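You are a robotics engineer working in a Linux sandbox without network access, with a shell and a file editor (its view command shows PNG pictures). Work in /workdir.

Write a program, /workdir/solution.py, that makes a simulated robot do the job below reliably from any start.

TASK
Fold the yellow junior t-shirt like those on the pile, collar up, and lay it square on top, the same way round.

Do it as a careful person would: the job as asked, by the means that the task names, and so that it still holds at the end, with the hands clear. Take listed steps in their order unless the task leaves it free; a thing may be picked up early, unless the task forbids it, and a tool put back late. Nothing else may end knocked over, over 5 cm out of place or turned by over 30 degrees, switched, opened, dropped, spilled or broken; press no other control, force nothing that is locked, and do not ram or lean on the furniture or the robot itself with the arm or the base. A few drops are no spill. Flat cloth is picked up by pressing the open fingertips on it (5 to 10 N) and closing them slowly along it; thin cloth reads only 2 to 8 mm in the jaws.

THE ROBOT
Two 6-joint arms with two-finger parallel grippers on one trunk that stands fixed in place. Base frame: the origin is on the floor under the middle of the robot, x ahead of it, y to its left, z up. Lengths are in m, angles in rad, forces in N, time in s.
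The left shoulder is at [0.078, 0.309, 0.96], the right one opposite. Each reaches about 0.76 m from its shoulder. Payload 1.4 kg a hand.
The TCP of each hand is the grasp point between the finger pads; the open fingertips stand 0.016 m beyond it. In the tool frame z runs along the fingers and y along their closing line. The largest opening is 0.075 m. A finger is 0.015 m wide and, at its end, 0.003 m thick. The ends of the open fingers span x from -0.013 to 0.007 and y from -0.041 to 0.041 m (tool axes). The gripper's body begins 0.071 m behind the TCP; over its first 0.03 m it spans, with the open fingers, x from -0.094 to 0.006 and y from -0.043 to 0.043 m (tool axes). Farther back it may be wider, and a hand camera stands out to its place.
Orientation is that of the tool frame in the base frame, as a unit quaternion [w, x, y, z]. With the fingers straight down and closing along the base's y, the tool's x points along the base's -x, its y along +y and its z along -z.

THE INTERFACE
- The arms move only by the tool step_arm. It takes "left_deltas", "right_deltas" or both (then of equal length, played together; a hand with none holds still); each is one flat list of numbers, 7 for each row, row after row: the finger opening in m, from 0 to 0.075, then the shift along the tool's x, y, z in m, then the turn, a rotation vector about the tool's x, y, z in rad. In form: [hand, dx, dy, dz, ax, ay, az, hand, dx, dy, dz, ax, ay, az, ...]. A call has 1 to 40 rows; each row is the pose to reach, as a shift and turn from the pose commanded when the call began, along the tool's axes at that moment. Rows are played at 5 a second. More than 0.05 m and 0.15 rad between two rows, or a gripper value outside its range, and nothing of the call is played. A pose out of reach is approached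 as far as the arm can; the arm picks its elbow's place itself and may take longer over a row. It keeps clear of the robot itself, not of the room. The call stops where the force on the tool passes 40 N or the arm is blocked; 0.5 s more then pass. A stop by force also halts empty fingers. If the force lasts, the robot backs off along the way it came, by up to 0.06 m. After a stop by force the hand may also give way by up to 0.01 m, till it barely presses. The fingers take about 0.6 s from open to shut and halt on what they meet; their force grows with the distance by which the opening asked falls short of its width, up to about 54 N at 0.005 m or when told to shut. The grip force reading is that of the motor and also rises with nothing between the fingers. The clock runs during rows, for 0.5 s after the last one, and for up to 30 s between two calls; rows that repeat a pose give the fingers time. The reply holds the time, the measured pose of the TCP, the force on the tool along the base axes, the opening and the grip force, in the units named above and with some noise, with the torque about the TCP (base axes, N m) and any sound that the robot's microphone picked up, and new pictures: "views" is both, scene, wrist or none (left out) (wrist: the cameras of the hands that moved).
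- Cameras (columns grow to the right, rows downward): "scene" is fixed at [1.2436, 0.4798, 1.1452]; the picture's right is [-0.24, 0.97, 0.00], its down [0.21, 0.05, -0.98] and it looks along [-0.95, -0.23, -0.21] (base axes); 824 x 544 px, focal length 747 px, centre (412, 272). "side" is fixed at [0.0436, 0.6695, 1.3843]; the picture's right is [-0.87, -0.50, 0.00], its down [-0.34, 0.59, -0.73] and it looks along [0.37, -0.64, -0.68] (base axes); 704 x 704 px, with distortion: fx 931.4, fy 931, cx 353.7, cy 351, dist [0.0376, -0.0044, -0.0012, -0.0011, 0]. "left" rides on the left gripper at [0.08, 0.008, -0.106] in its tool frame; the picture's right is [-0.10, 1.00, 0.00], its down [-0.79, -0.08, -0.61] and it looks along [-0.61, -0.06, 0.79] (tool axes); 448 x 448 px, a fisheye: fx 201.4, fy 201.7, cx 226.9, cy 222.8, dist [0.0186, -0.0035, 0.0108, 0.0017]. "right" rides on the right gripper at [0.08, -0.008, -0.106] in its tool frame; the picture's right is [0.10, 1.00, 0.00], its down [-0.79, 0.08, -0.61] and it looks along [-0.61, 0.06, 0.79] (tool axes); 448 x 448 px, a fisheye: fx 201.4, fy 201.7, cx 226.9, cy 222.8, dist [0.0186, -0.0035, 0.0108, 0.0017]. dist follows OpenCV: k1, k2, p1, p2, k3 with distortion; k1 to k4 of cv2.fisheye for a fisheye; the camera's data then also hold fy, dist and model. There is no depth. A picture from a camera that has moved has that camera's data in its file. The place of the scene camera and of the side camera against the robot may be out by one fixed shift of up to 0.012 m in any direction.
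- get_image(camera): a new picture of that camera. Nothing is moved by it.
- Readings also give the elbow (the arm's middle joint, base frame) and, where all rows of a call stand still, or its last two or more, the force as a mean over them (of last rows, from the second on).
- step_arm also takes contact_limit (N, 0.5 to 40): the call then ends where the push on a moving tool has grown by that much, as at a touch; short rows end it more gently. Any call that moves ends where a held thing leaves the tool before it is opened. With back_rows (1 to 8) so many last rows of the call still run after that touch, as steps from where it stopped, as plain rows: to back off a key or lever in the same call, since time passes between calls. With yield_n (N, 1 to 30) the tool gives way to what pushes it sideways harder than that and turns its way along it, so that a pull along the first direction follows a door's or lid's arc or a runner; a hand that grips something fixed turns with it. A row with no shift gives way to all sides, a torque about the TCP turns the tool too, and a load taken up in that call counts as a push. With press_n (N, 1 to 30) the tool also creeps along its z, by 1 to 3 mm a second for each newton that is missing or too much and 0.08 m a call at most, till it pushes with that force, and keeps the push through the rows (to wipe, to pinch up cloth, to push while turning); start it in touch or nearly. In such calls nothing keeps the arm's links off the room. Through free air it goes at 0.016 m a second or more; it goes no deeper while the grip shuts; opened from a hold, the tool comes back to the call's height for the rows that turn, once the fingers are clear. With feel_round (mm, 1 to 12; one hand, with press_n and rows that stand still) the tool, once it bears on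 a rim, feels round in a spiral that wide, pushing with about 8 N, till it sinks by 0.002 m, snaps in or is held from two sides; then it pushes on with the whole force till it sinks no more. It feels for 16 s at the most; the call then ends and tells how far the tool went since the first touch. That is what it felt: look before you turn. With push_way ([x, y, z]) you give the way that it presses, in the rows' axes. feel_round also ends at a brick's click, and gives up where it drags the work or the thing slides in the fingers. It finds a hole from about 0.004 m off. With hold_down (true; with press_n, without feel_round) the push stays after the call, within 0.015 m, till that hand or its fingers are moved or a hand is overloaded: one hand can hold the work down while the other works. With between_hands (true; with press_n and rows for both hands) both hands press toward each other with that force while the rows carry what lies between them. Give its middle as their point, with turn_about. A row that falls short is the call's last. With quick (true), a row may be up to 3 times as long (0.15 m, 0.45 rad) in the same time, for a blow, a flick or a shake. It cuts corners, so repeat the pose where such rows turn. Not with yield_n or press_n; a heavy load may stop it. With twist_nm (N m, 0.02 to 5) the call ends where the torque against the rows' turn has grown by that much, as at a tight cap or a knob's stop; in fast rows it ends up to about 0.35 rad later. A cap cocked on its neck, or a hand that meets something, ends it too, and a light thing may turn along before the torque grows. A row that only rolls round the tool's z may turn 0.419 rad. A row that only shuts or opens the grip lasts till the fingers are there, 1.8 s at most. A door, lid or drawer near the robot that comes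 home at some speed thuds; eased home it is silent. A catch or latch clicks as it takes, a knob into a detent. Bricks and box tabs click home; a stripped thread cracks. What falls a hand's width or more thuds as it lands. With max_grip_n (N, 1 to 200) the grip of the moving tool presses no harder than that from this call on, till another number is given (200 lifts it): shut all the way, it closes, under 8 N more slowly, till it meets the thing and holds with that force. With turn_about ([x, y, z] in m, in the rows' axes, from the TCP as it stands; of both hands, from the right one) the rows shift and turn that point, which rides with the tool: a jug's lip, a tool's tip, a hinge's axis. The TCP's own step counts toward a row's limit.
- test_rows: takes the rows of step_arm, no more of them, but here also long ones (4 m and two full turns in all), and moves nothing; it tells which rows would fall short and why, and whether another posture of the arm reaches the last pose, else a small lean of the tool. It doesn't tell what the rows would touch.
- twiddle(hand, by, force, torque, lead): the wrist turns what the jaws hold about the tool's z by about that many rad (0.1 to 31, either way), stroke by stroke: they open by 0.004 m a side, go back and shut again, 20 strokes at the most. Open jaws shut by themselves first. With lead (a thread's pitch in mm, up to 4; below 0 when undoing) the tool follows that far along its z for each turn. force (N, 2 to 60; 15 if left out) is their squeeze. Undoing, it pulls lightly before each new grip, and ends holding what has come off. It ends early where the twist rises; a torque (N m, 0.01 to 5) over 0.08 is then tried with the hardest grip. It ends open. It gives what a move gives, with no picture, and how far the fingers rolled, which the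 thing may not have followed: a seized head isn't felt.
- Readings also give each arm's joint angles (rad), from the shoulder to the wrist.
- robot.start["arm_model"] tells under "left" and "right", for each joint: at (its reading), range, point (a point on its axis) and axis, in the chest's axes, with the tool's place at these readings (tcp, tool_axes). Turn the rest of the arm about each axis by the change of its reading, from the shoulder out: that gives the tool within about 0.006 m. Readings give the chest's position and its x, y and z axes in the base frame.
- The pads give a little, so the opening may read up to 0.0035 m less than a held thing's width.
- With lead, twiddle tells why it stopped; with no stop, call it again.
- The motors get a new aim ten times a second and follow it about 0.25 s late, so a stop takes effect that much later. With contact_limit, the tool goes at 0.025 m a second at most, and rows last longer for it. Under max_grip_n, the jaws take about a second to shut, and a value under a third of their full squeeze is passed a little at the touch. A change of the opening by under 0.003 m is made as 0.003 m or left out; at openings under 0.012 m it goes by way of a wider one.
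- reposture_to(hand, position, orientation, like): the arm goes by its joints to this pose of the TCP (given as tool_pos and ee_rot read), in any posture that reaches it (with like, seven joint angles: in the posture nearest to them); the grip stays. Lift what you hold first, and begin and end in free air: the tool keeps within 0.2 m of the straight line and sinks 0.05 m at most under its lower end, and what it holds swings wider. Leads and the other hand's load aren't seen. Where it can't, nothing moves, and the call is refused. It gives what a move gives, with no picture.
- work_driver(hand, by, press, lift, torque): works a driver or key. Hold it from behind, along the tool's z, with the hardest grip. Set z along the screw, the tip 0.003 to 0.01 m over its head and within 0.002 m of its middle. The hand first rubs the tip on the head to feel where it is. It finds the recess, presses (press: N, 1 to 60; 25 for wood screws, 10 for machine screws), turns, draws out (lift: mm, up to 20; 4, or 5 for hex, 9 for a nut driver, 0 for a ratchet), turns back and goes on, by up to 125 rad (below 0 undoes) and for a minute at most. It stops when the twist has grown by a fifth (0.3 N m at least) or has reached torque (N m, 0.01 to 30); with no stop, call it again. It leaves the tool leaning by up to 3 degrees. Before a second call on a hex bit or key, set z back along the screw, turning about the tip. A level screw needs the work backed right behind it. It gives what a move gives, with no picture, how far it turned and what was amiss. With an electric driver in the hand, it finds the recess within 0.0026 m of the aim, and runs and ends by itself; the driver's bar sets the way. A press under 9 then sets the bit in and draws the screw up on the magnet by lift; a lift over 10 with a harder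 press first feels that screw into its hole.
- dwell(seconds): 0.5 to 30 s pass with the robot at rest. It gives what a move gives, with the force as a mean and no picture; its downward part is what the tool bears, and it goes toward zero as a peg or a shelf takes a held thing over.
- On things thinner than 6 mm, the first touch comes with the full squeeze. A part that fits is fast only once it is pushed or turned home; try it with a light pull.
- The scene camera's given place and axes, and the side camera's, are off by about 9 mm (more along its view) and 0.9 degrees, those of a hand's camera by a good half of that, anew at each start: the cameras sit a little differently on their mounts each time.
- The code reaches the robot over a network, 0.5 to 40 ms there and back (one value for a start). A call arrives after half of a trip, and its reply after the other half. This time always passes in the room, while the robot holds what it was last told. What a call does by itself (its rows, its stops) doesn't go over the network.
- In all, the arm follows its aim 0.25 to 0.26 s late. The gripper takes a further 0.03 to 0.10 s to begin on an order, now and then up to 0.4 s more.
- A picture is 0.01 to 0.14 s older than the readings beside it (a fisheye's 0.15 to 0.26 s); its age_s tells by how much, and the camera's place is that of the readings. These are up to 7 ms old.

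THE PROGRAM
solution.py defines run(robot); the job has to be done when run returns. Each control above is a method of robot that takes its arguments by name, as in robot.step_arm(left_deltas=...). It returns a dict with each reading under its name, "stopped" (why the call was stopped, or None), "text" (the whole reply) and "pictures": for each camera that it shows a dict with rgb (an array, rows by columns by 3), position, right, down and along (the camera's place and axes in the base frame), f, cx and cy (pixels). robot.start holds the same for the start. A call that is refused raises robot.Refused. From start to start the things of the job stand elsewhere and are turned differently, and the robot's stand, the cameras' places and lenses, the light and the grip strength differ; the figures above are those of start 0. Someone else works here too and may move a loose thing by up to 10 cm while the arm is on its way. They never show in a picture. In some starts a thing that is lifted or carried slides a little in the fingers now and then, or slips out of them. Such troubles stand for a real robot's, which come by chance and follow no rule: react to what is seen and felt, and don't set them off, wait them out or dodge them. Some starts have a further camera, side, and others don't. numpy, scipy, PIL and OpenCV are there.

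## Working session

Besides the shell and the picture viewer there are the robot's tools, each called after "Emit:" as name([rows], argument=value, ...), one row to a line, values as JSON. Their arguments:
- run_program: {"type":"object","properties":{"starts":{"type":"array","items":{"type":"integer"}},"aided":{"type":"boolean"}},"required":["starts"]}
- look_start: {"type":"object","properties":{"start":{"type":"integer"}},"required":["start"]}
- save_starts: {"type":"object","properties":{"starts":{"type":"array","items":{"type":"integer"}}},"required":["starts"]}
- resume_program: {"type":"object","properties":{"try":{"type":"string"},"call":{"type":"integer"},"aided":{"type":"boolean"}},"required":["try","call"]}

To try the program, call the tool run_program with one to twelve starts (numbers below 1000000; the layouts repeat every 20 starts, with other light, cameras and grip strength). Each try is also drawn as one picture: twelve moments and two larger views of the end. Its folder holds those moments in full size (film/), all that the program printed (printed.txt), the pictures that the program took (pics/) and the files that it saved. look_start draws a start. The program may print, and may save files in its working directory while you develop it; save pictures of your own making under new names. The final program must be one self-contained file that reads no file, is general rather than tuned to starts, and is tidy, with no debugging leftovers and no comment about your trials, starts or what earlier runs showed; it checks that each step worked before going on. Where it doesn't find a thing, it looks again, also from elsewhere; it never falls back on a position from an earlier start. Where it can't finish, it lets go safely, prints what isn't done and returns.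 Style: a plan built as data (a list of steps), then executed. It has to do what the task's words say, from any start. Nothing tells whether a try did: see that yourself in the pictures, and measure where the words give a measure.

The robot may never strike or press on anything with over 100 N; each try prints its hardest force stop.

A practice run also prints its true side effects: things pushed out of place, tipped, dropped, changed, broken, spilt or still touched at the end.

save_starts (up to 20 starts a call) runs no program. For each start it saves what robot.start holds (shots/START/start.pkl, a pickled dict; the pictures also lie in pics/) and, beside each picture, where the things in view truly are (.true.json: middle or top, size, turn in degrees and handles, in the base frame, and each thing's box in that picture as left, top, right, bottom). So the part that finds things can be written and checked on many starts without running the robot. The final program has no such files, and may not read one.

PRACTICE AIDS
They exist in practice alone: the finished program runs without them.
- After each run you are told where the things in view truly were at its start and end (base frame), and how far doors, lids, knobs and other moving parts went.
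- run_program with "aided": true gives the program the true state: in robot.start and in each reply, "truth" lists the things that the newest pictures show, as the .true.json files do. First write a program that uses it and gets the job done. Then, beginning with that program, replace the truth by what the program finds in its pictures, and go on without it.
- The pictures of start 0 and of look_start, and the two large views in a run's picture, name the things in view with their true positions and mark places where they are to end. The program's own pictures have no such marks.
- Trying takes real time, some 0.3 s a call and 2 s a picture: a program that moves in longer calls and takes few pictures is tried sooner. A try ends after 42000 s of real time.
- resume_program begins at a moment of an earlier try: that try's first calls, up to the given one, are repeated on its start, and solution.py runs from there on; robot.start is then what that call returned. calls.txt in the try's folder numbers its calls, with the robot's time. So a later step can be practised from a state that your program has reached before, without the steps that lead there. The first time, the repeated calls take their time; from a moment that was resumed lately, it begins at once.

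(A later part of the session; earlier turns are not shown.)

```bash
cd /workdir; wc -l src/*.py; ls dev
```

```text
  103 src/a_head.py
  450 src/b_arm.py
  247 src/c_view.py
  228 src/d_find.py
  180 src/e_push.py
  134 src/f_site.py
  383 src/g_job.py
   49 src/h_plan.py
 1774 total
__pycache__
arm.py
build.py
cache_cal.pkl
cal.py
cal2.py
devrun.py
driver.py
ed.py
film.py
final.py
final_097.py
fitclash.py
fitclash2.py
flat.py
fx.py
geo.py
hang.py
hauls.py
heap.py
hem.py
judge.py
laid.py
last.py
lay.py
main.py
mkcache.py
multi.py
relief.py
shape.py
shear.py
show.py
spy.py
src_070
src_082
src_085
src_090
src_095
src_096
src_097
src_planJ
st.py
st2.py
states.py
stiff.py
strokes.py
surv.py
t_all.py
t_b.py
t_cal.py
t_cal2.py
t_cal3.py
t_clasp.py
t_cuff.py
t_drag.py
t_ext.py
t_far.py
t_fp.py
t_grip.py
t_h.py
t_heap.py
t_heap2.py
t_knock.py
t_lay.py
t_lay2.py
t_map.py
t_mask.py
t_pinch.py
t_pinch2.py
t_plan.py
t_pr.py
t_prior.py
t_rel.py
t_sh2.py
t_size.py
t_tab.py
t_tie.py
t_tip.py
t_top.py
t_tw.py
t_var.py
t_w.py
t_w2.py
t_z.py
t_z2.py
top.py
zone.py
```

```bash
cd /workdir; cat src/h_plan.py; cat dev/driver.py; cat dev/devrun.py; cat dev/build.py
```

```text
# ---------------------------------------------------------------- the plan

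Step = namedtuple("Step", "name action tries")
PLAN = [
    Step("find the pile and the loose shirt", Job.survey, 3),
    Step("make room to spread the shirt", Job.room_to_spread, 3),
    Step("open the shirt out", Job.open_out, 4),
    Step("spread the shirt flat", Job.spread, 4),
    Step("make room to fold it", Job.room_to_fold, 3),
    Step("fold the shirt in half", Job.fold_in_half, 4),
    Step("have the pile where both hands reach it", Job.fetch_pile, 3),
    Step("fold its sides under and lay it on the pile", Job.fold_onto_pile, 4),
    Step("pat the folded shirt even", Job.pat_down, 2),
    Step("slide the pile back to its place", Job.return_pile, 3),
]
ANEW, TIDY_UP = 1, len(PLAN) - 1  # the steps to go on with when the shirt is crumpled, and when a step is given up


def run(robot):
    job = Job(robot)
    execute(job)  # DEV


def execute(job, number=0):  # DEV
    robot = job.motion.robot  # DEV
    failures, undone = dict.fromkeys(PLAN, 0), []
    number = 0
    while number < len(PLAN):
        step = PLAN[number]
        job.failures = failures[step]
        job.log('>>', step.action.__name__)
        try:
            step.action(job)
            number += 1
        except (Setback, robot.Refused) as setback:
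            print(f"Could not {step.name}: {setback}")
            job.log('>> SETBACK', repr(setback))
            job.hook('setback')
            failures[step] += 1
            if failures[step] == step.tries:
                undone += PLAN[number:max(TIDY_UP, number + 1)]
                number = max(TIDY_UP, number + 1)
            elif isinstance(setback, Crumpled):
                number = ANEW
            try:
                job.free_hands()
            except (Setback, robot.Refused) as trouble:
                print(f"Could not lay the shirt down: {trouble}")
    print("Not done: " + "; ".join(step.name for step in undone) if undone else "The shirt lies folded on the pile.")
import sys; sys.path.insert(0,'/workdir/dev')
from devrun import *
def run(robot):
    job,_=start(robot); go(job)
"""dev only: checkpoints and logging around the job"""
import sys,os,glob,pickle,copyreg,time,traceback; sys.path.insert(0,'/workdir/dev')
import main
from main import *
from spy import Spy,log
np.set_printoptions(precision=3,suppress=True,linewidth=200)
def P(p): return '(%.3f %.3f %.0f)'%(*p.middle[:2],np.degrees(wrap(p.heading)))
def truth(job):
    T=job.motion.robot.truth or []
    sh=[t for t in T if t['name'].startswith('yellow')]; pl=sorted([t for t in T if t['name'].startswith('folded')],key=lambda t:-t['centre'][2])
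    return (sh[0] if sh else None),(Place(at(pl[0]['centre'],0),rad(pl[0]['yaw']+90)) if pl else None)
class Pk(pickle.Pickler):
    def __init__(s,f,keep): super().__init__(f); s.keep=keep
    def reducer_override(s,o):
        if isinstance(o,Spy): return (type(None),())
        if isinstance(o,View) and not any(o is k for k in s.keep): return (copyreg._reconstructor,(View,object,None),{k:v for k,v in o.__dict__.items() if k not in('rgb','clear','yellow','red','green')})
        return NotImplemented
def key(r): return '%.1f_%.3f_%.3f'%(r['clock'],r['left_tool_pos'][0],r['right_tool_pos'][1])
def save(job,tag,extra=None,keep=8):
    r=job.motion.reply; job.motion.reply={k:v for k,v in r.items() if k!='pictures'}
    with open(f'ck_{tag}_{key(r)}.pkl','wb') as f: Pk(f,job.calibration.views[-keep:]).dump((job,extra,job.motion.robot.n,job.motion.robot.truth))
    job.motion.reply=r; log(f'== CK {tag} call {job.motion.robot.n} t={r["clock"]}')
def start(robot):
    spy=Spy(robot)
    if robot.start['clock']==0: return Job(spy),None
    s=os.getcwd().split('_start')[1]; c=[]
    for f in glob.glob(f'/workdir/runs/*_start{s}/ck_*.pkl'):
        t,x,y=map(float,f[:-4].split('_')[-3:]); c.append((abs(t-robot.start['clock'])*.002+abs(x-robot.start['left_tool_pos'][0])+abs(y-robot.start['right_tool_pos'][1]),-os.path.getmtime(f),f))
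    d,_,f=min(c); job,extra,spy.n,_=pickle.load(open(f,'rb')); log('resumed',f,d)
    job.motion.robot=spy; job.motion.reply=robot.start
    return job,extra
def load(run,tag):
    f=sorted(glob.glob(f'/workdir/runs/{run}/ck_{tag}_*.pkl'),key=os.path.getmtime)[-1]; job,extra,n,T=pickle.load(open(f,'rb'))
    class R: truth=T
    for a in job.arms.values():
        if len(a.errors)==18: a.errors=np.r_[a.errors,0,0,0]; a.nominal_base=a.__dict__.pop('base')
    job.motion.robot=R; return job,extra
def L(job): return [(*t['centre'][:2],(t['yaw']+270)%360-180) for t in sorted([t for t in job.motion.robot.truth if t['name'].startswith('folded')],key=lambda t:-t['centre'][2])]
def layers(job): return ' '.join('(%.3f %.3f %.0f)'%l for l in L(job))

def brief(job):
    sh,_=truth(job)
    return 'open %.2f hem %s sleeves %s neck %s'%(sh['lies_open'],*[np.array(sh['own_corners'])[k:k+2].tolist() for k in(0,2)],sh['neck'])+' corners %s top %s'%(sh['corners'],sh['top_z']) if sh else '-'
def hook(job,tag):
    if tag=='hang': job.motion.robot.get_image(camera='scene')
    elif tag=='setback': job.motion.robot.get_image(camera='scene'); return
    elif tag=='pushed': log('  pile',P(job.pile),'true',layers(job)); return
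    else: log('  truth',brief(job),'pile',P(job.pile),layers(job))
    job.count=getattr(job,'count',0)+1; save(job,tag+(str(job.count) if tag=='hang' else ''),keep=4)
Job.log=Motion.log=staticmethod(log); Job.hook=hook

def steps(job,*names):
    try:
        for n in names: log('>>',n); getattr(job,n)()
        log('>> done')
    except Exception as e:
        log('>> FAILED',repr(e),traceback.format_exc()[-600:])
    import resource; log('mem',resource.getrusage(0).ru_maxrss//1024,'cpu',round(time.process_time()))
def number(): return int(os.getcwd().split('_start')[1].split('_')[0])

def go(job,first=0):
    job.__dict__.setdefault('failures',0)
    try: execute(job,first); log('>> done')
    except Exception as e: log('>> CRASH',repr(e),traceback.format_exc()[-900:])
    log('  final',brief(job),layers(job))

def snap(m):
    for c in HANDS: m.robot.get_image(camera=c)
def closeups():
    take,lg=Job.take,Motion.let_go
    def take2(s,*a,**k): take(s,*a,**k); snap(s.motion)
    def let_go(m,hands,*a): snap(m); lg(m,hands,*a); snap(m)
    Job.take=take2; Motion.let_go=let_go

def lay(job,path,film=False,speed=.11,width=.16,lean=20,**kw):
    """from the 'hang' checkpoint of the last fold"""
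    m=job.motion; mid=(m.pose('left').tip+m.pose('right').tip)/2; u=unit(job.pile.heading)
    goal=Place(job.pile.middle+((mid-job.pile.middle)@u)*u,job.pile.heading)
    W=[waypoints(Laying(width,lean,PILE_TOP,[p[:3]],(0,0),0),crosswise(Place(goal.middle+(p[3] if len(p)>3 else 0)*u,goal.heading)))[0] for p in path]
    for part in ([[w] for w in W] if film else [W]):
        job.carry(part,speed=speed,exact=True,**kw)
        if film:
            m.robot.get_image(camera='scene')
            log('   at',*[np.round((m.arms[h].pose(m.reached(h)).tip-at(job.pile.middle,PILE_TOP))@turn(2,job.pile.heading-np.pi/2),3) for h in HANDS],*[np.round(np.degrees(np.arcsin(m.pose(h).frame[:,2]@unit(job.pile.heading-np.pi/2)))) for h in HANDS])
    m.let_go(HANDS,.025); job.middle,job.top_print=job.pile.middle,(np.zeros(3),0.); job.inspect()
def runno(): return int(os.path.basename(os.getcwd()).split('_')[0])
def report(m,paths):
    for h,(p,f) in paths.items():
        w=bearing(p.tip[1]-p.tip[0]); T=[t for t in m.trace if t[0]==h]; e=np.array([t[1]-t[2] for t in T])
        W=bearing(np.array([f[max(1,min(k,5))] for k in range(7)])) if len(paths)==1 else np.full(7,w)
        ends=Pusher.FINGERTIPS@p.frame[3].T; lead=ends[(ends@unit(W[3])).argmax()]; z=p.frame[3][:,2]; I=lambda v:np.round(np.asarray(v)).astype(int).tolist()
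        log('    how',dict(z=I(e[:6,2]*1e3),al=I((e*unit(W)).sum(1)[:6]*1e3),lead=I((lead[2]-ends[:,2].min())*1e3),tilt=I(np.degrees(np.arctan2(z@unit(W[3]),-z[2]))),lean=I(np.degrees(np.arctan2(z@unit(W[3]+np.pi/2),-z[2]))),cam=I(np.degrees(wrap(bearing(-p.frame[3][:,0]*-1)-W[3]))),end=I(T[5][1][:2]*1e3)))
Motion.report=report
"""join src/*.py into dev/main.py (with dev hooks) and dev/final.py (without)"""
import glob,re
s='\n\n'.join(open(f).read() for f in sorted(glob.glob('/workdir/src/*.py')))
open('/workdir/dev/main.py','w').write(s.replace("    number = 0\n    while number","    while number"))
s=s.replace('  # DEV\n\n\ndef execute','  # DEV\ndef execute')
s=''.join(l for l in s.splitlines(True) if not re.search(r'# DEV|(self|job)\.(log|hook)\(',l))
s=re.sub(r'(class \w+:\n)\n',r'\1',s)
open('/workdir/dev/final.py','w').write(s)
```

```bash
cd /workdir; cp dev/driver.py solution.py; python3 dev/build.py; cat src/g_job.py
```

```text
# ---------------------------------------------------------------- the job

# Where the right hand looks round at first (the left mirrors it): fingertip, yaw, tilt, way of the tilt.
SURVEY = [((0.42, -0.14, 0.97), 0, 0, 0), ((0.50, -0.26, 0.98), 95, 15, 0), ((0.56, -0.24, 1.08), 15, 50, 15),
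          ((0.60, -0.20, 0.95), -60, 35, 10), ((0.33, -0.20, 0.93), 50, 20, 100), ((0.42, -0.36, 0.97), -105, 0, 0),
          ((0.42, -0.42, 0.99), -15, 20, -105)]


# How cloth is pinched (lean of the fingers, their opening) and drawn taut (step in width, pull on the hands).
Hold = namedtuple("Hold", "lean jaws stride tension")
SLEEVES, HEM, SIDES = Hold(36, 0.05, 0.05, 0.028), Hold(10, 0.035, 0.03, 0.02), Hold(10, 0.032, 0.02, 0.018)
ANY_CLOTH, FOUR_LAYERS = 0.0009, 0.005  # the least that the shut jaws read
ONE_EDGE = 0.0055  # and the most
STEEP, REACH = 0.62, 0.68  # how far from an arm's base its fingers still point steeply down, and still pinch cloth
PRESS = 8.0  # the fingertips' force when they drag the pile
HEAP = 0.05  # a shirt that covers less area than this lies in a heap


def grips(left, right, hold):
    """The hands' poses to pinch the cloth at two spots."""
    return abreast(at((left + right) / 2, TABLE), bearing(left - right) - np.pi / 2, length(left - right), rad(hold.lean))


class Job:
    log = hook = staticmethod(lambda *a: None)  # DEV

    def __init__(self, robot):
        self.motion = Motion(robot)
        self.arms = self.motion.arms
        self.lenses = {hand: Lens(robot.start["pictures"][hand], self.arms[hand].pose(self.motion.reading(hand)))
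                       for hand in HANDS}
        self.calibration = Calibration(self.arms)
        self.table = self.shirt = None  # outlines
        self.middle, self.heading = None, 0.0  # where the loose shirt lies
        self.pile = self.home = None  # where the pile is, and where it belongs
        self.half_site = self.pile_site = None  # where the shirt is folded in half, and where it is laid on the pile
        self.waiting_site = None  # where the pile stands till then, if it is in the way
        self.way_back = None  # plans the pushes that take the pile home
        self.top_print = None  # once the shirt is on the pile: the pile's place as seen from the shirt's
        self.failures = 0  # how often the present step has failed

    # ---- looking

    def photograph(self, joints, hands=None):
        """Go to these joints and take a picture with each of the hands."""
        self.motion.jaws.update(dict.fromkeys(joints, Lens.JAWS))
        self.motion.glide(joints, hold=2, views="wrist")
        readings = {hand: self.motion.reading(hand) for hand in HANDS}
        views = [View(hand, self.lenses[hand], self.motion.reply["pictures"][hand]["rgb"], readings, self.arms)
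                 for hand in hands or joints]
        self.calibration.place(views)
        for view in views:
            self.calibration.add(view)
        return views

    def look(self, points, spots):
        """Look at points from above a spot for each hand; a hand with none keeps out of the way."""
        options = {hand: self.lenses[hand].vantages(self.arms[hand], points, spot) for hand, spot in spots.items()}
        return self.photograph(self.motion.pick({**self.motion.parking(), **options})[0], spots)

    def nearer_hand(self, point):
        return min(HANDS, key=lambda hand: length(point - self.arms[hand].base))

    def tie(self, sights, z):
        for part in (1, 2):
            self.calibration.tie([sight.view for sight in sights], [sight[part] for sight in sights], z)
        self.calibration.fit()

    def look_everywhere(self):
        views = []
        for tip, yaw, tilt, toward in SURVEY:
            poses = {hand: Pose(np.array(tip) * [1, side, 1] + 0.03 * self.failures * UP,
                                downward(rad(side * yaw + 10 * self.failures), rad(tilt), rad(side * toward)))
                     for hand, side in zip(HANDS, (-1, 1))}
            views += self.photograph(self.motion.choose(poses)[0])
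        self.calibration.fit()
        return views

    def survey(self):
        """Look all round: find the arms' errors, the pile, the table and the loose shirt."""
        views = self.look_everywhere()
        sights = agreeing(prints(views, PRINT_LEVEL, (0.4, 0), 1.0), PRINT_LEVEL)
        if not sights:
            raise Setback("the pile is not in sight")
        self.tie(sights, PRINT_LEVEL)
        self.pile = place_of(sights, PRINT_LEVEL)
        self.table = find_table(views, self.pile.middle)
        self.shirt = Shape(views, Plot(self.pile.middle, 0.7, 0.004), self.table, self.pile)
        self.middle = self.shirt.middle
        self.find_pile(both=True)
        self.choose_sites()

    def choose_sites(self):
        self.way_back = Pusher(self.arms, self.table, self.pile, Pusher.LADEN)
        way_out = Pusher(self.arms, self.table, self.pile, Pusher.BARE, outward=True)
        self.half_site, self.pile_site = folding_sites(self.motion, self.table, way_out, self.way_back)
        self.waiting_site = waiting_site(self.motion, self.table, way_out, self.half_site, self.pile_site)
        self.log('   sites', self.half_site, self.pile_site, self.waiting_site)

    def look_round(self, reach):
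        """Look at the loose shirt from four sides."""
        points = at(self.middle, TABLE) + np.vstack([reach * unit(np.arange(8) * np.pi / 4), np.zeros(3)])
        self.calibration.forget_shirts()
        views = []
        for way in rad([45, 135]):
            views += self.look(points, {"left": self.middle + 0.14 * unit(way), "right": self.middle - 0.14 * unit(way)})
        self.calibration.fit()
        return views

    def find_shirt(self, reach, z=None):
        """Find the loose shirt's outline; if its print shows on the level z, give the place that it tells."""
        views = self.look_round(reach)
        sights = agreeing(prints(views, z, self.middle, 0.18), z) if z else []
        sights = [sight for sight in sights if length(at(sight.view.ground(sight.flag, z), 0) - self.pile.middle) > 0.12]
        if sights:
            self.tie(sights, z)
        try:
            self.shirt = Shape(views, Plot(self.middle, 0.4, 0.002), self.table, self.pile)
        except Setback:
            self.middle = Shape(self.look_everywhere(), Plot(self.middle, 0.8, 0.004), self.table, self.pile).middle
            raise
        self.middle = self.shirt.middle
        return self.shirt.squared(place_of(sights, z)) if sights else None

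    # ---- the shirt

    def take(self, spots, jaws, least=ANY_CLOTH, most=np.inf):
        """Pinch the cloth at a spot for each hand; gives the poses taken."""
        spots, cost = self.motion.levelled(spots, Outline(pile_points(self.pile)))
        self.log('   take cost %.2f' % cost)
        if cost > 6:
            raise Setback("the hands cannot reach the shirt")
        self.motion.pinch(spots, jaws)
        self.log('   took', [self.motion.opening(hand) for hand in HANDS])
        if min(self.motion.opening(hand) for hand in spots) < least:
            raise Setback("a hand got too little cloth")
        if max(self.motion.opening(hand) for hand in spots) > most:
            raise Setback("a hand got too much cloth")
        return spots

    def carry(self, path, **options):
        """Move the cloth that the hands hold."""
        try:
            self.motion.carry(path, **options)
        except Setback as setback:
            raise Crumpled(setback) from setback
        if min(self.motion.opening(hand) for hand in path[0]) < ANY_CLOTH:
            raise Crumpled("the cloth slipped out of a hand")

    def drawn_near(self, left, right):
        """Two spots on the cloth; one that its own hand cannot reach, the other hand first draws nearer and outward."""
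        spots = dict(zip(HANDS, (left, right)))
        for hand, (tip, frame) in grips(left, right, SLEEVES).items():
            base, helper = at(self.arms[hand].base, 0), other(hand)
            if length(spots[hand] - base) > REACH:
                outward = unit(bearing(spots[hand] - spots[helper]))
                spots[hand] = base + STEEP * unit(bearing(spots[hand] + 0.12 * outward - base))
                frame = self.take({helper: Pose(tip, frame)}, SLEEVES.jaws)[helper].frame
                self.carry([{helper: Pose(point, frame)} for point in (tip + 0.025 * UP, at(spots[hand], TABLE + 0.015))])
                self.motion.let_go([helper])
                self.hook('drawn')
        return spots.values()

    def hang_and_lay(self, left, right, hold, laying, site):
        """Pinch the cloth at two spots, lift it, draw it taut by feel, and lay it down."""
        width = length(left - right)
        spots = self.take(grips(left, right, hold), hold.jaws, most=ONE_EDGE + 0.001 * self.failures)
        path = [{hand: Pose(tip + height * UP, frame) for hand, (tip, frame) in spots.items()} for height in (0.02, 0.14)]
        while width < 0.56:
            self.carry(path + waypoints(laying._replace(width=width), site)[:1])
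            excess = self.motion.tension() - hold.tension
            self.log('   width %.3f tension %.3f' % (width, excess + hold.tension))
            if excess > -0.008:
                width -= np.clip(excess / 0.6, -0.02, 0.04)
                break
            path, width = [], width + hold.stride
        self.hook('hang')
        self.carry(waypoints(laying._replace(width=width), site))
        self.motion.let_go(HANDS)
        self.laid(laying, site)

    def laid(self, laying, site):
        self.middle, self.heading = site.middle + np.mean(laying.distances) * unit(site.heading), site.heading

    def open_site(self):
        return spreading_site(self.motion, self.table, [self.pile], BY_SLEEVES)[0]

    def open_out(self):
        """Hang the shirt up by its sleeves, and lay it down with the hem toward the robot."""
        seen = self.find_shirt(0.12) if self.shirt.area < HEAP else self.find_shirt(0.2, TABLE + 0.008)
        self.hook('heap')
        inset, cuff = (0.011, 0.005, 0.017, 0.023)[self.failures], self.shirt.cuff()
        if self.shirt.covers(Place(self.middle, self.heading), -0.13, 0.13, 0.12) > 0.995 or (seen and self.shirt.area > HEAP):
            ways = (seen.heading if seen else self.heading) + np.array([1.4, -1.4])
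            spots = [self.shirt.outermost(way) - 2 * inset * unit(way) for way in ways]
        else:
            corner, along, inward = cuff or (self.shirt.farthest(self.middle), 0, 0)
            far = self.shirt.farthest(corner)
            way = (corner - far) / length(corner - far)
            spots = corner + (0.03 * along + 0.017 * inward if cuff else -inset * way), far + inset * way
        self.hang_and_lay(*self.drawn_near(*sorted(spots, key=lambda spot: -spot[1])), SLEEVES, BY_SLEEVES, self.open_site())

    def spread(self):
        """Hang the shirt up by its hem, and lay it out flat with the collar away from the robot."""
        site, _ = spreading_site(self.motion, self.table, [self.pile, self.waiting_site or self.pile_site], BY_HEM)
        self.find_shirt(0.18)
        self.hook('hem')
        left, right = self.shirt.end(self.heading)
        if length(left - right) < 0.2:
            raise Crumpled("the hem does not lie open")
        across = (left - right) / length(left - right)
        inward, inset = np.cross(across, UP), 0.02 + 0.006 * self.failures
        self.hang_and_lay(left + inset * (inward - across), right + inset * (inward + across), HEM, BY_HEM, site)

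    def find_print(self, reach, z):
        seen = self.find_shirt(reach, z)
        self.hook('print')
        if not seen:
            raise Crumpled("the print does not show")
        return seen

    def fold_in_half(self):
        """Lift the shirt by the line across its middle, and lay it down with the collar half on top."""
        middle, heading = seen = self.find_print(0.2, TABLE + 0.005)
        line = crosswise(Place(middle - 0.124 * unit(heading), heading))
        edges = np.array(self.shirt.span(line, 0.02))
        self.log('   flat', seen, edges, self.shirt.covers(seen, -0.26, 0.055, 0.135), self.shirt.area)
        if self.shirt.covers(seen, -0.26, 0.055, 0.135) < 0.98 - 0.02 * self.failures or np.ptp(edges) > 0.37:
            raise Crumpled("the shirt does not lie flat")
        self.hang_and_lay(*(line.middle + edge * unit(line.heading) for edge in edges + [0.022, -0.022]),
                          SIDES, IN_HALF, clear_of(self.pile, IN_HALF, self.half_site))

    def fold_onto_pile(self):
        """Lift the shirt by one fold line, so that this side falls behind, and lay it on the pile over the other."""
        self.find_pile(both=True)
        seen = self.find_print(0.17, TABLE + 0.015)
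        back, front = self.shirt.span(seen, 0.08)
        self.log('   half', seen, back, front, self.shirt.span(seen, 0.2), self.shirt.covers(seen, back + 0.012, 0.05, 0.135))
        if not 0.195 < np.ptp(self.shirt.span(seen, 0.2)) < 0.26 or self.shirt.covers(seen, back + 0.012, 0.05, 0.135) < 0.96:
            raise Crumpled("the shirt is not folded in half")
        edge = self.shirt.span(Place(seen.middle + FOLD_LINE * unit(seen.heading + np.pi / 2), seen.heading), 0.02)[0]
        grip = edge + 0.091 - 0.005 * self.failures
        self.log('   edge %.3f' % edge)
        held = Place(seen.middle + grip * unit(seen.heading), seen.heading)
        goal = Place(self.pile.middle + (grip - (front + back) / 2 + 0.014) * unit(self.pile.heading), self.pile.heading)
        path = waypoints(ON_PILE, crosswise(goal))
        self.take(side_grip(held), 0.074, FOUR_LAYERS - 0.0004 * self.failures)
        self.carry(waypoints(BY_SIDE, crosswise(held)) + path[:1])
        self.hook('hang')
        self.carry(path[1:], speed=0.11, exact=True)
        self.motion.let_go(HANDS, 0.025)
        self.middle, self.top_print = self.pile.middle, (np.zeros(3), 0.0)

    def inspect(self):
        """Look how the folded shirt lies on the pile; gives the spots where it stands up."""
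        z, views = PILE_TOP + 0.025, self.look_round(0.15)
        sights = agreeing(prints(views, z, self.middle, 0.1), z)
        self.hook('laid')
        if not sights:
            raise Setback("the print does not show")
        seen = place_of(sights, z)
        self.top_print = (self.pile.middle - seen.middle) @ turn(2, seen.heading), wrap(self.pile.heading - seen.heading)
        self.log('   top print', self.top_print)
        return bulges(views, self.pile)

    def pat_down(self):
        """Pat the folded shirt till it lies even."""
        for _ in range(2):
            spots = self.inspect()
            self.log('   bulges', [np.round((spot - self.pile.middle) @ turn(2, self.pile.heading) * 1000)[:2] for spot in spots])
            if not spots:
                return
            for spot in spots[:5]:
                self.motion.pat(at(spot, PILE_TOP + 0.004), Outline(pile_points(self.pile)))
        self.inspect()

    def free_hands(self):
        """Lay down what the hands still hold, let go and rise. One hand alone draws the cloth out across the robot's front."""
        shut = [hand for hand in HANDS if self.motion.jaws[hand] == 0]
        holding = [hand for hand in shut if self.motion.opening(hand) >= ANY_CLOTH]
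        if any(self.motion.height(hand) > TABLE + 0.11 for hand in holding):
            site, width = self.open_site(), length(self.motion.pose("left").tip - self.motion.pose("right").tip)
            self.motion.rise(HANDS)
            if len(holding) == 1:
                way, width = site.heading + (np.pi / 2 if "left" in holding else -np.pi / 2), 0
                site = Place(site.middle + 0.1 * unit(site.heading) - 0.08 * unit(way), way)
                self.motion.glide({other(holding[0]): self.arms[other(holding[0])].parked})
            path = waypoints(BY_SLEEVES._replace(width=width), site)
            self.motion.carry([{hand: poses[hand] for hand in holding} for poses in path])
            self.laid(BY_SLEEVES, site)
        if shut:
            self.motion.let_go(shut)
        self.motion.rise(HANDS)

    # ---- the pile

    def find_pile(self, both=False):
        """Look where the pile has got to, from further sides if need be."""
        z = PRINT_LEVEL if self.top_print is None else PILE_TOP + 0.02
        middle, hand = self.pile.middle, self.nearer_hand(self.pile.middle)
        points = rectangle(self.pile, -0.09, 0.04, 0.07) + z * UP
        self.calibration.forget_shirts()
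        for aside in ([0, 0, 0], [0.1, -0.08, 0], [-0.1, -0.08, 0], [0, 0.12, 0]):
            views = self.look(points, {hand: middle + aside})
            if both:
                views += self.look(points, {other(hand): middle + aside})
            sights = agreeing(prints(views, z, middle, 0.18), z)
            if sights:
                if len(sights) > 1 and self.top_print is None:
                    self.tie(sights, z)
                seen = place_of(sights, z)
                offset, swing = self.top_print or (np.zeros(3), 0)
                self.pile = Place(seen.middle + turn(2, seen.heading) @ offset, seen.heading + swing)
                return
        raise Setback("the pile is not in sight")

    def push_pile(self, pusher):
        """Push the pile, stroke by stroke, till no stroke takes it nearer to its goal."""
        for _ in range(20):
            best = pusher.next_stroke(self.pile)
            if not best:
                break
            stroke, hand, path = best
            pusher.failed.append(contact(self.pile, stroke)[0])
            self.motion.push(hand, *path)
            pusher.failed.pop()
            self.pile = pushed(self.pile, stroke)
            self.log('   stroke', hand, stroke, self.pile)
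            self.find_pile()
            self.hook('pushed')
        away, askew = misplacement(self.pile, pusher.goal)
        if away > 0.045 or askew > rad(25):
            raise Setback("the pile is not where it should be")

    def drag_pile(self, goal):
        """Press on the pile as near to its middle as steep fingers reach, and draw it a little way toward a point."""
        hand, top = self.nearer_hand(self.pile.middle), Outline(pile_points(self.pile))
        outward, way = self.pile.middle - at(self.arms[hand].base, 0), unit(bearing(goal - self.pile.middle))
        point = at(self.pile.middle - max(0, 1 - STEEP / length(outward)) * outward, PILE_TOP)
        distances = np.arange(0.02, 0.07, 0.005)
        distances = distances[top.depth(point + np.outer(distances, way)) > 0.022]  # fingers that slip stay on the pile
        if len(distances):
            distance = min(distances[-1], length(goal - self.pile.middle))
            spots, _ = self.motion.levelled({hand: Pose(point, downward(bearing(outward)))}, top)
            self.log('    drag', hand, distance, np.degrees(np.arccos(-spots[hand].frame[2, 2])))
            self.motion.drag(hand, spots[hand], way, distance, PRESS)
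            self.pile = self.pile._replace(middle=self.pile.middle + distance * way)
            self.find_pile()
            self.hook('pushed')

    def slide_pile(self, waiting):
        """Take the pile to where it waits, or to where the shirt is laid on it, unless it is there."""
        self.find_pile()
        if self.home is None:
            self.home = self.pile
            if misplacement(self.way_back.goal, self.home)[0] > 0.015:
                self.choose_sites()
        site = waiting and self.waiting_site or self.pile_site
        away, askew = misplacement(self.pile, site)
        if away > 0.03 or askew > rad(15):
            self.find_shirt(0.2)
            pusher = Pusher(self.arms, self.table, site, Pusher.BARE, Outline(flat(self.shirt.rim[::25])))
            goal = pusher.drag_goal(self.pile)
            for _ in range(6):
                if length(goal - self.pile.middle) > 0.025:
                    self.drag_pile(goal)
            self.push_pile(pusher)

    def room_to_spread(self):
        if self.waiting_site:
            self.slide_pile(waiting=True)

    def room_to_fold(self):
        self.slide_pile(waiting=True)

    def fetch_pile(self):
        self.slide_pile(waiting=False)

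    def return_pile(self):
        if self.home:
            if self.failures:
                self.find_pile()
            self.push_pile(self.way_back)
```

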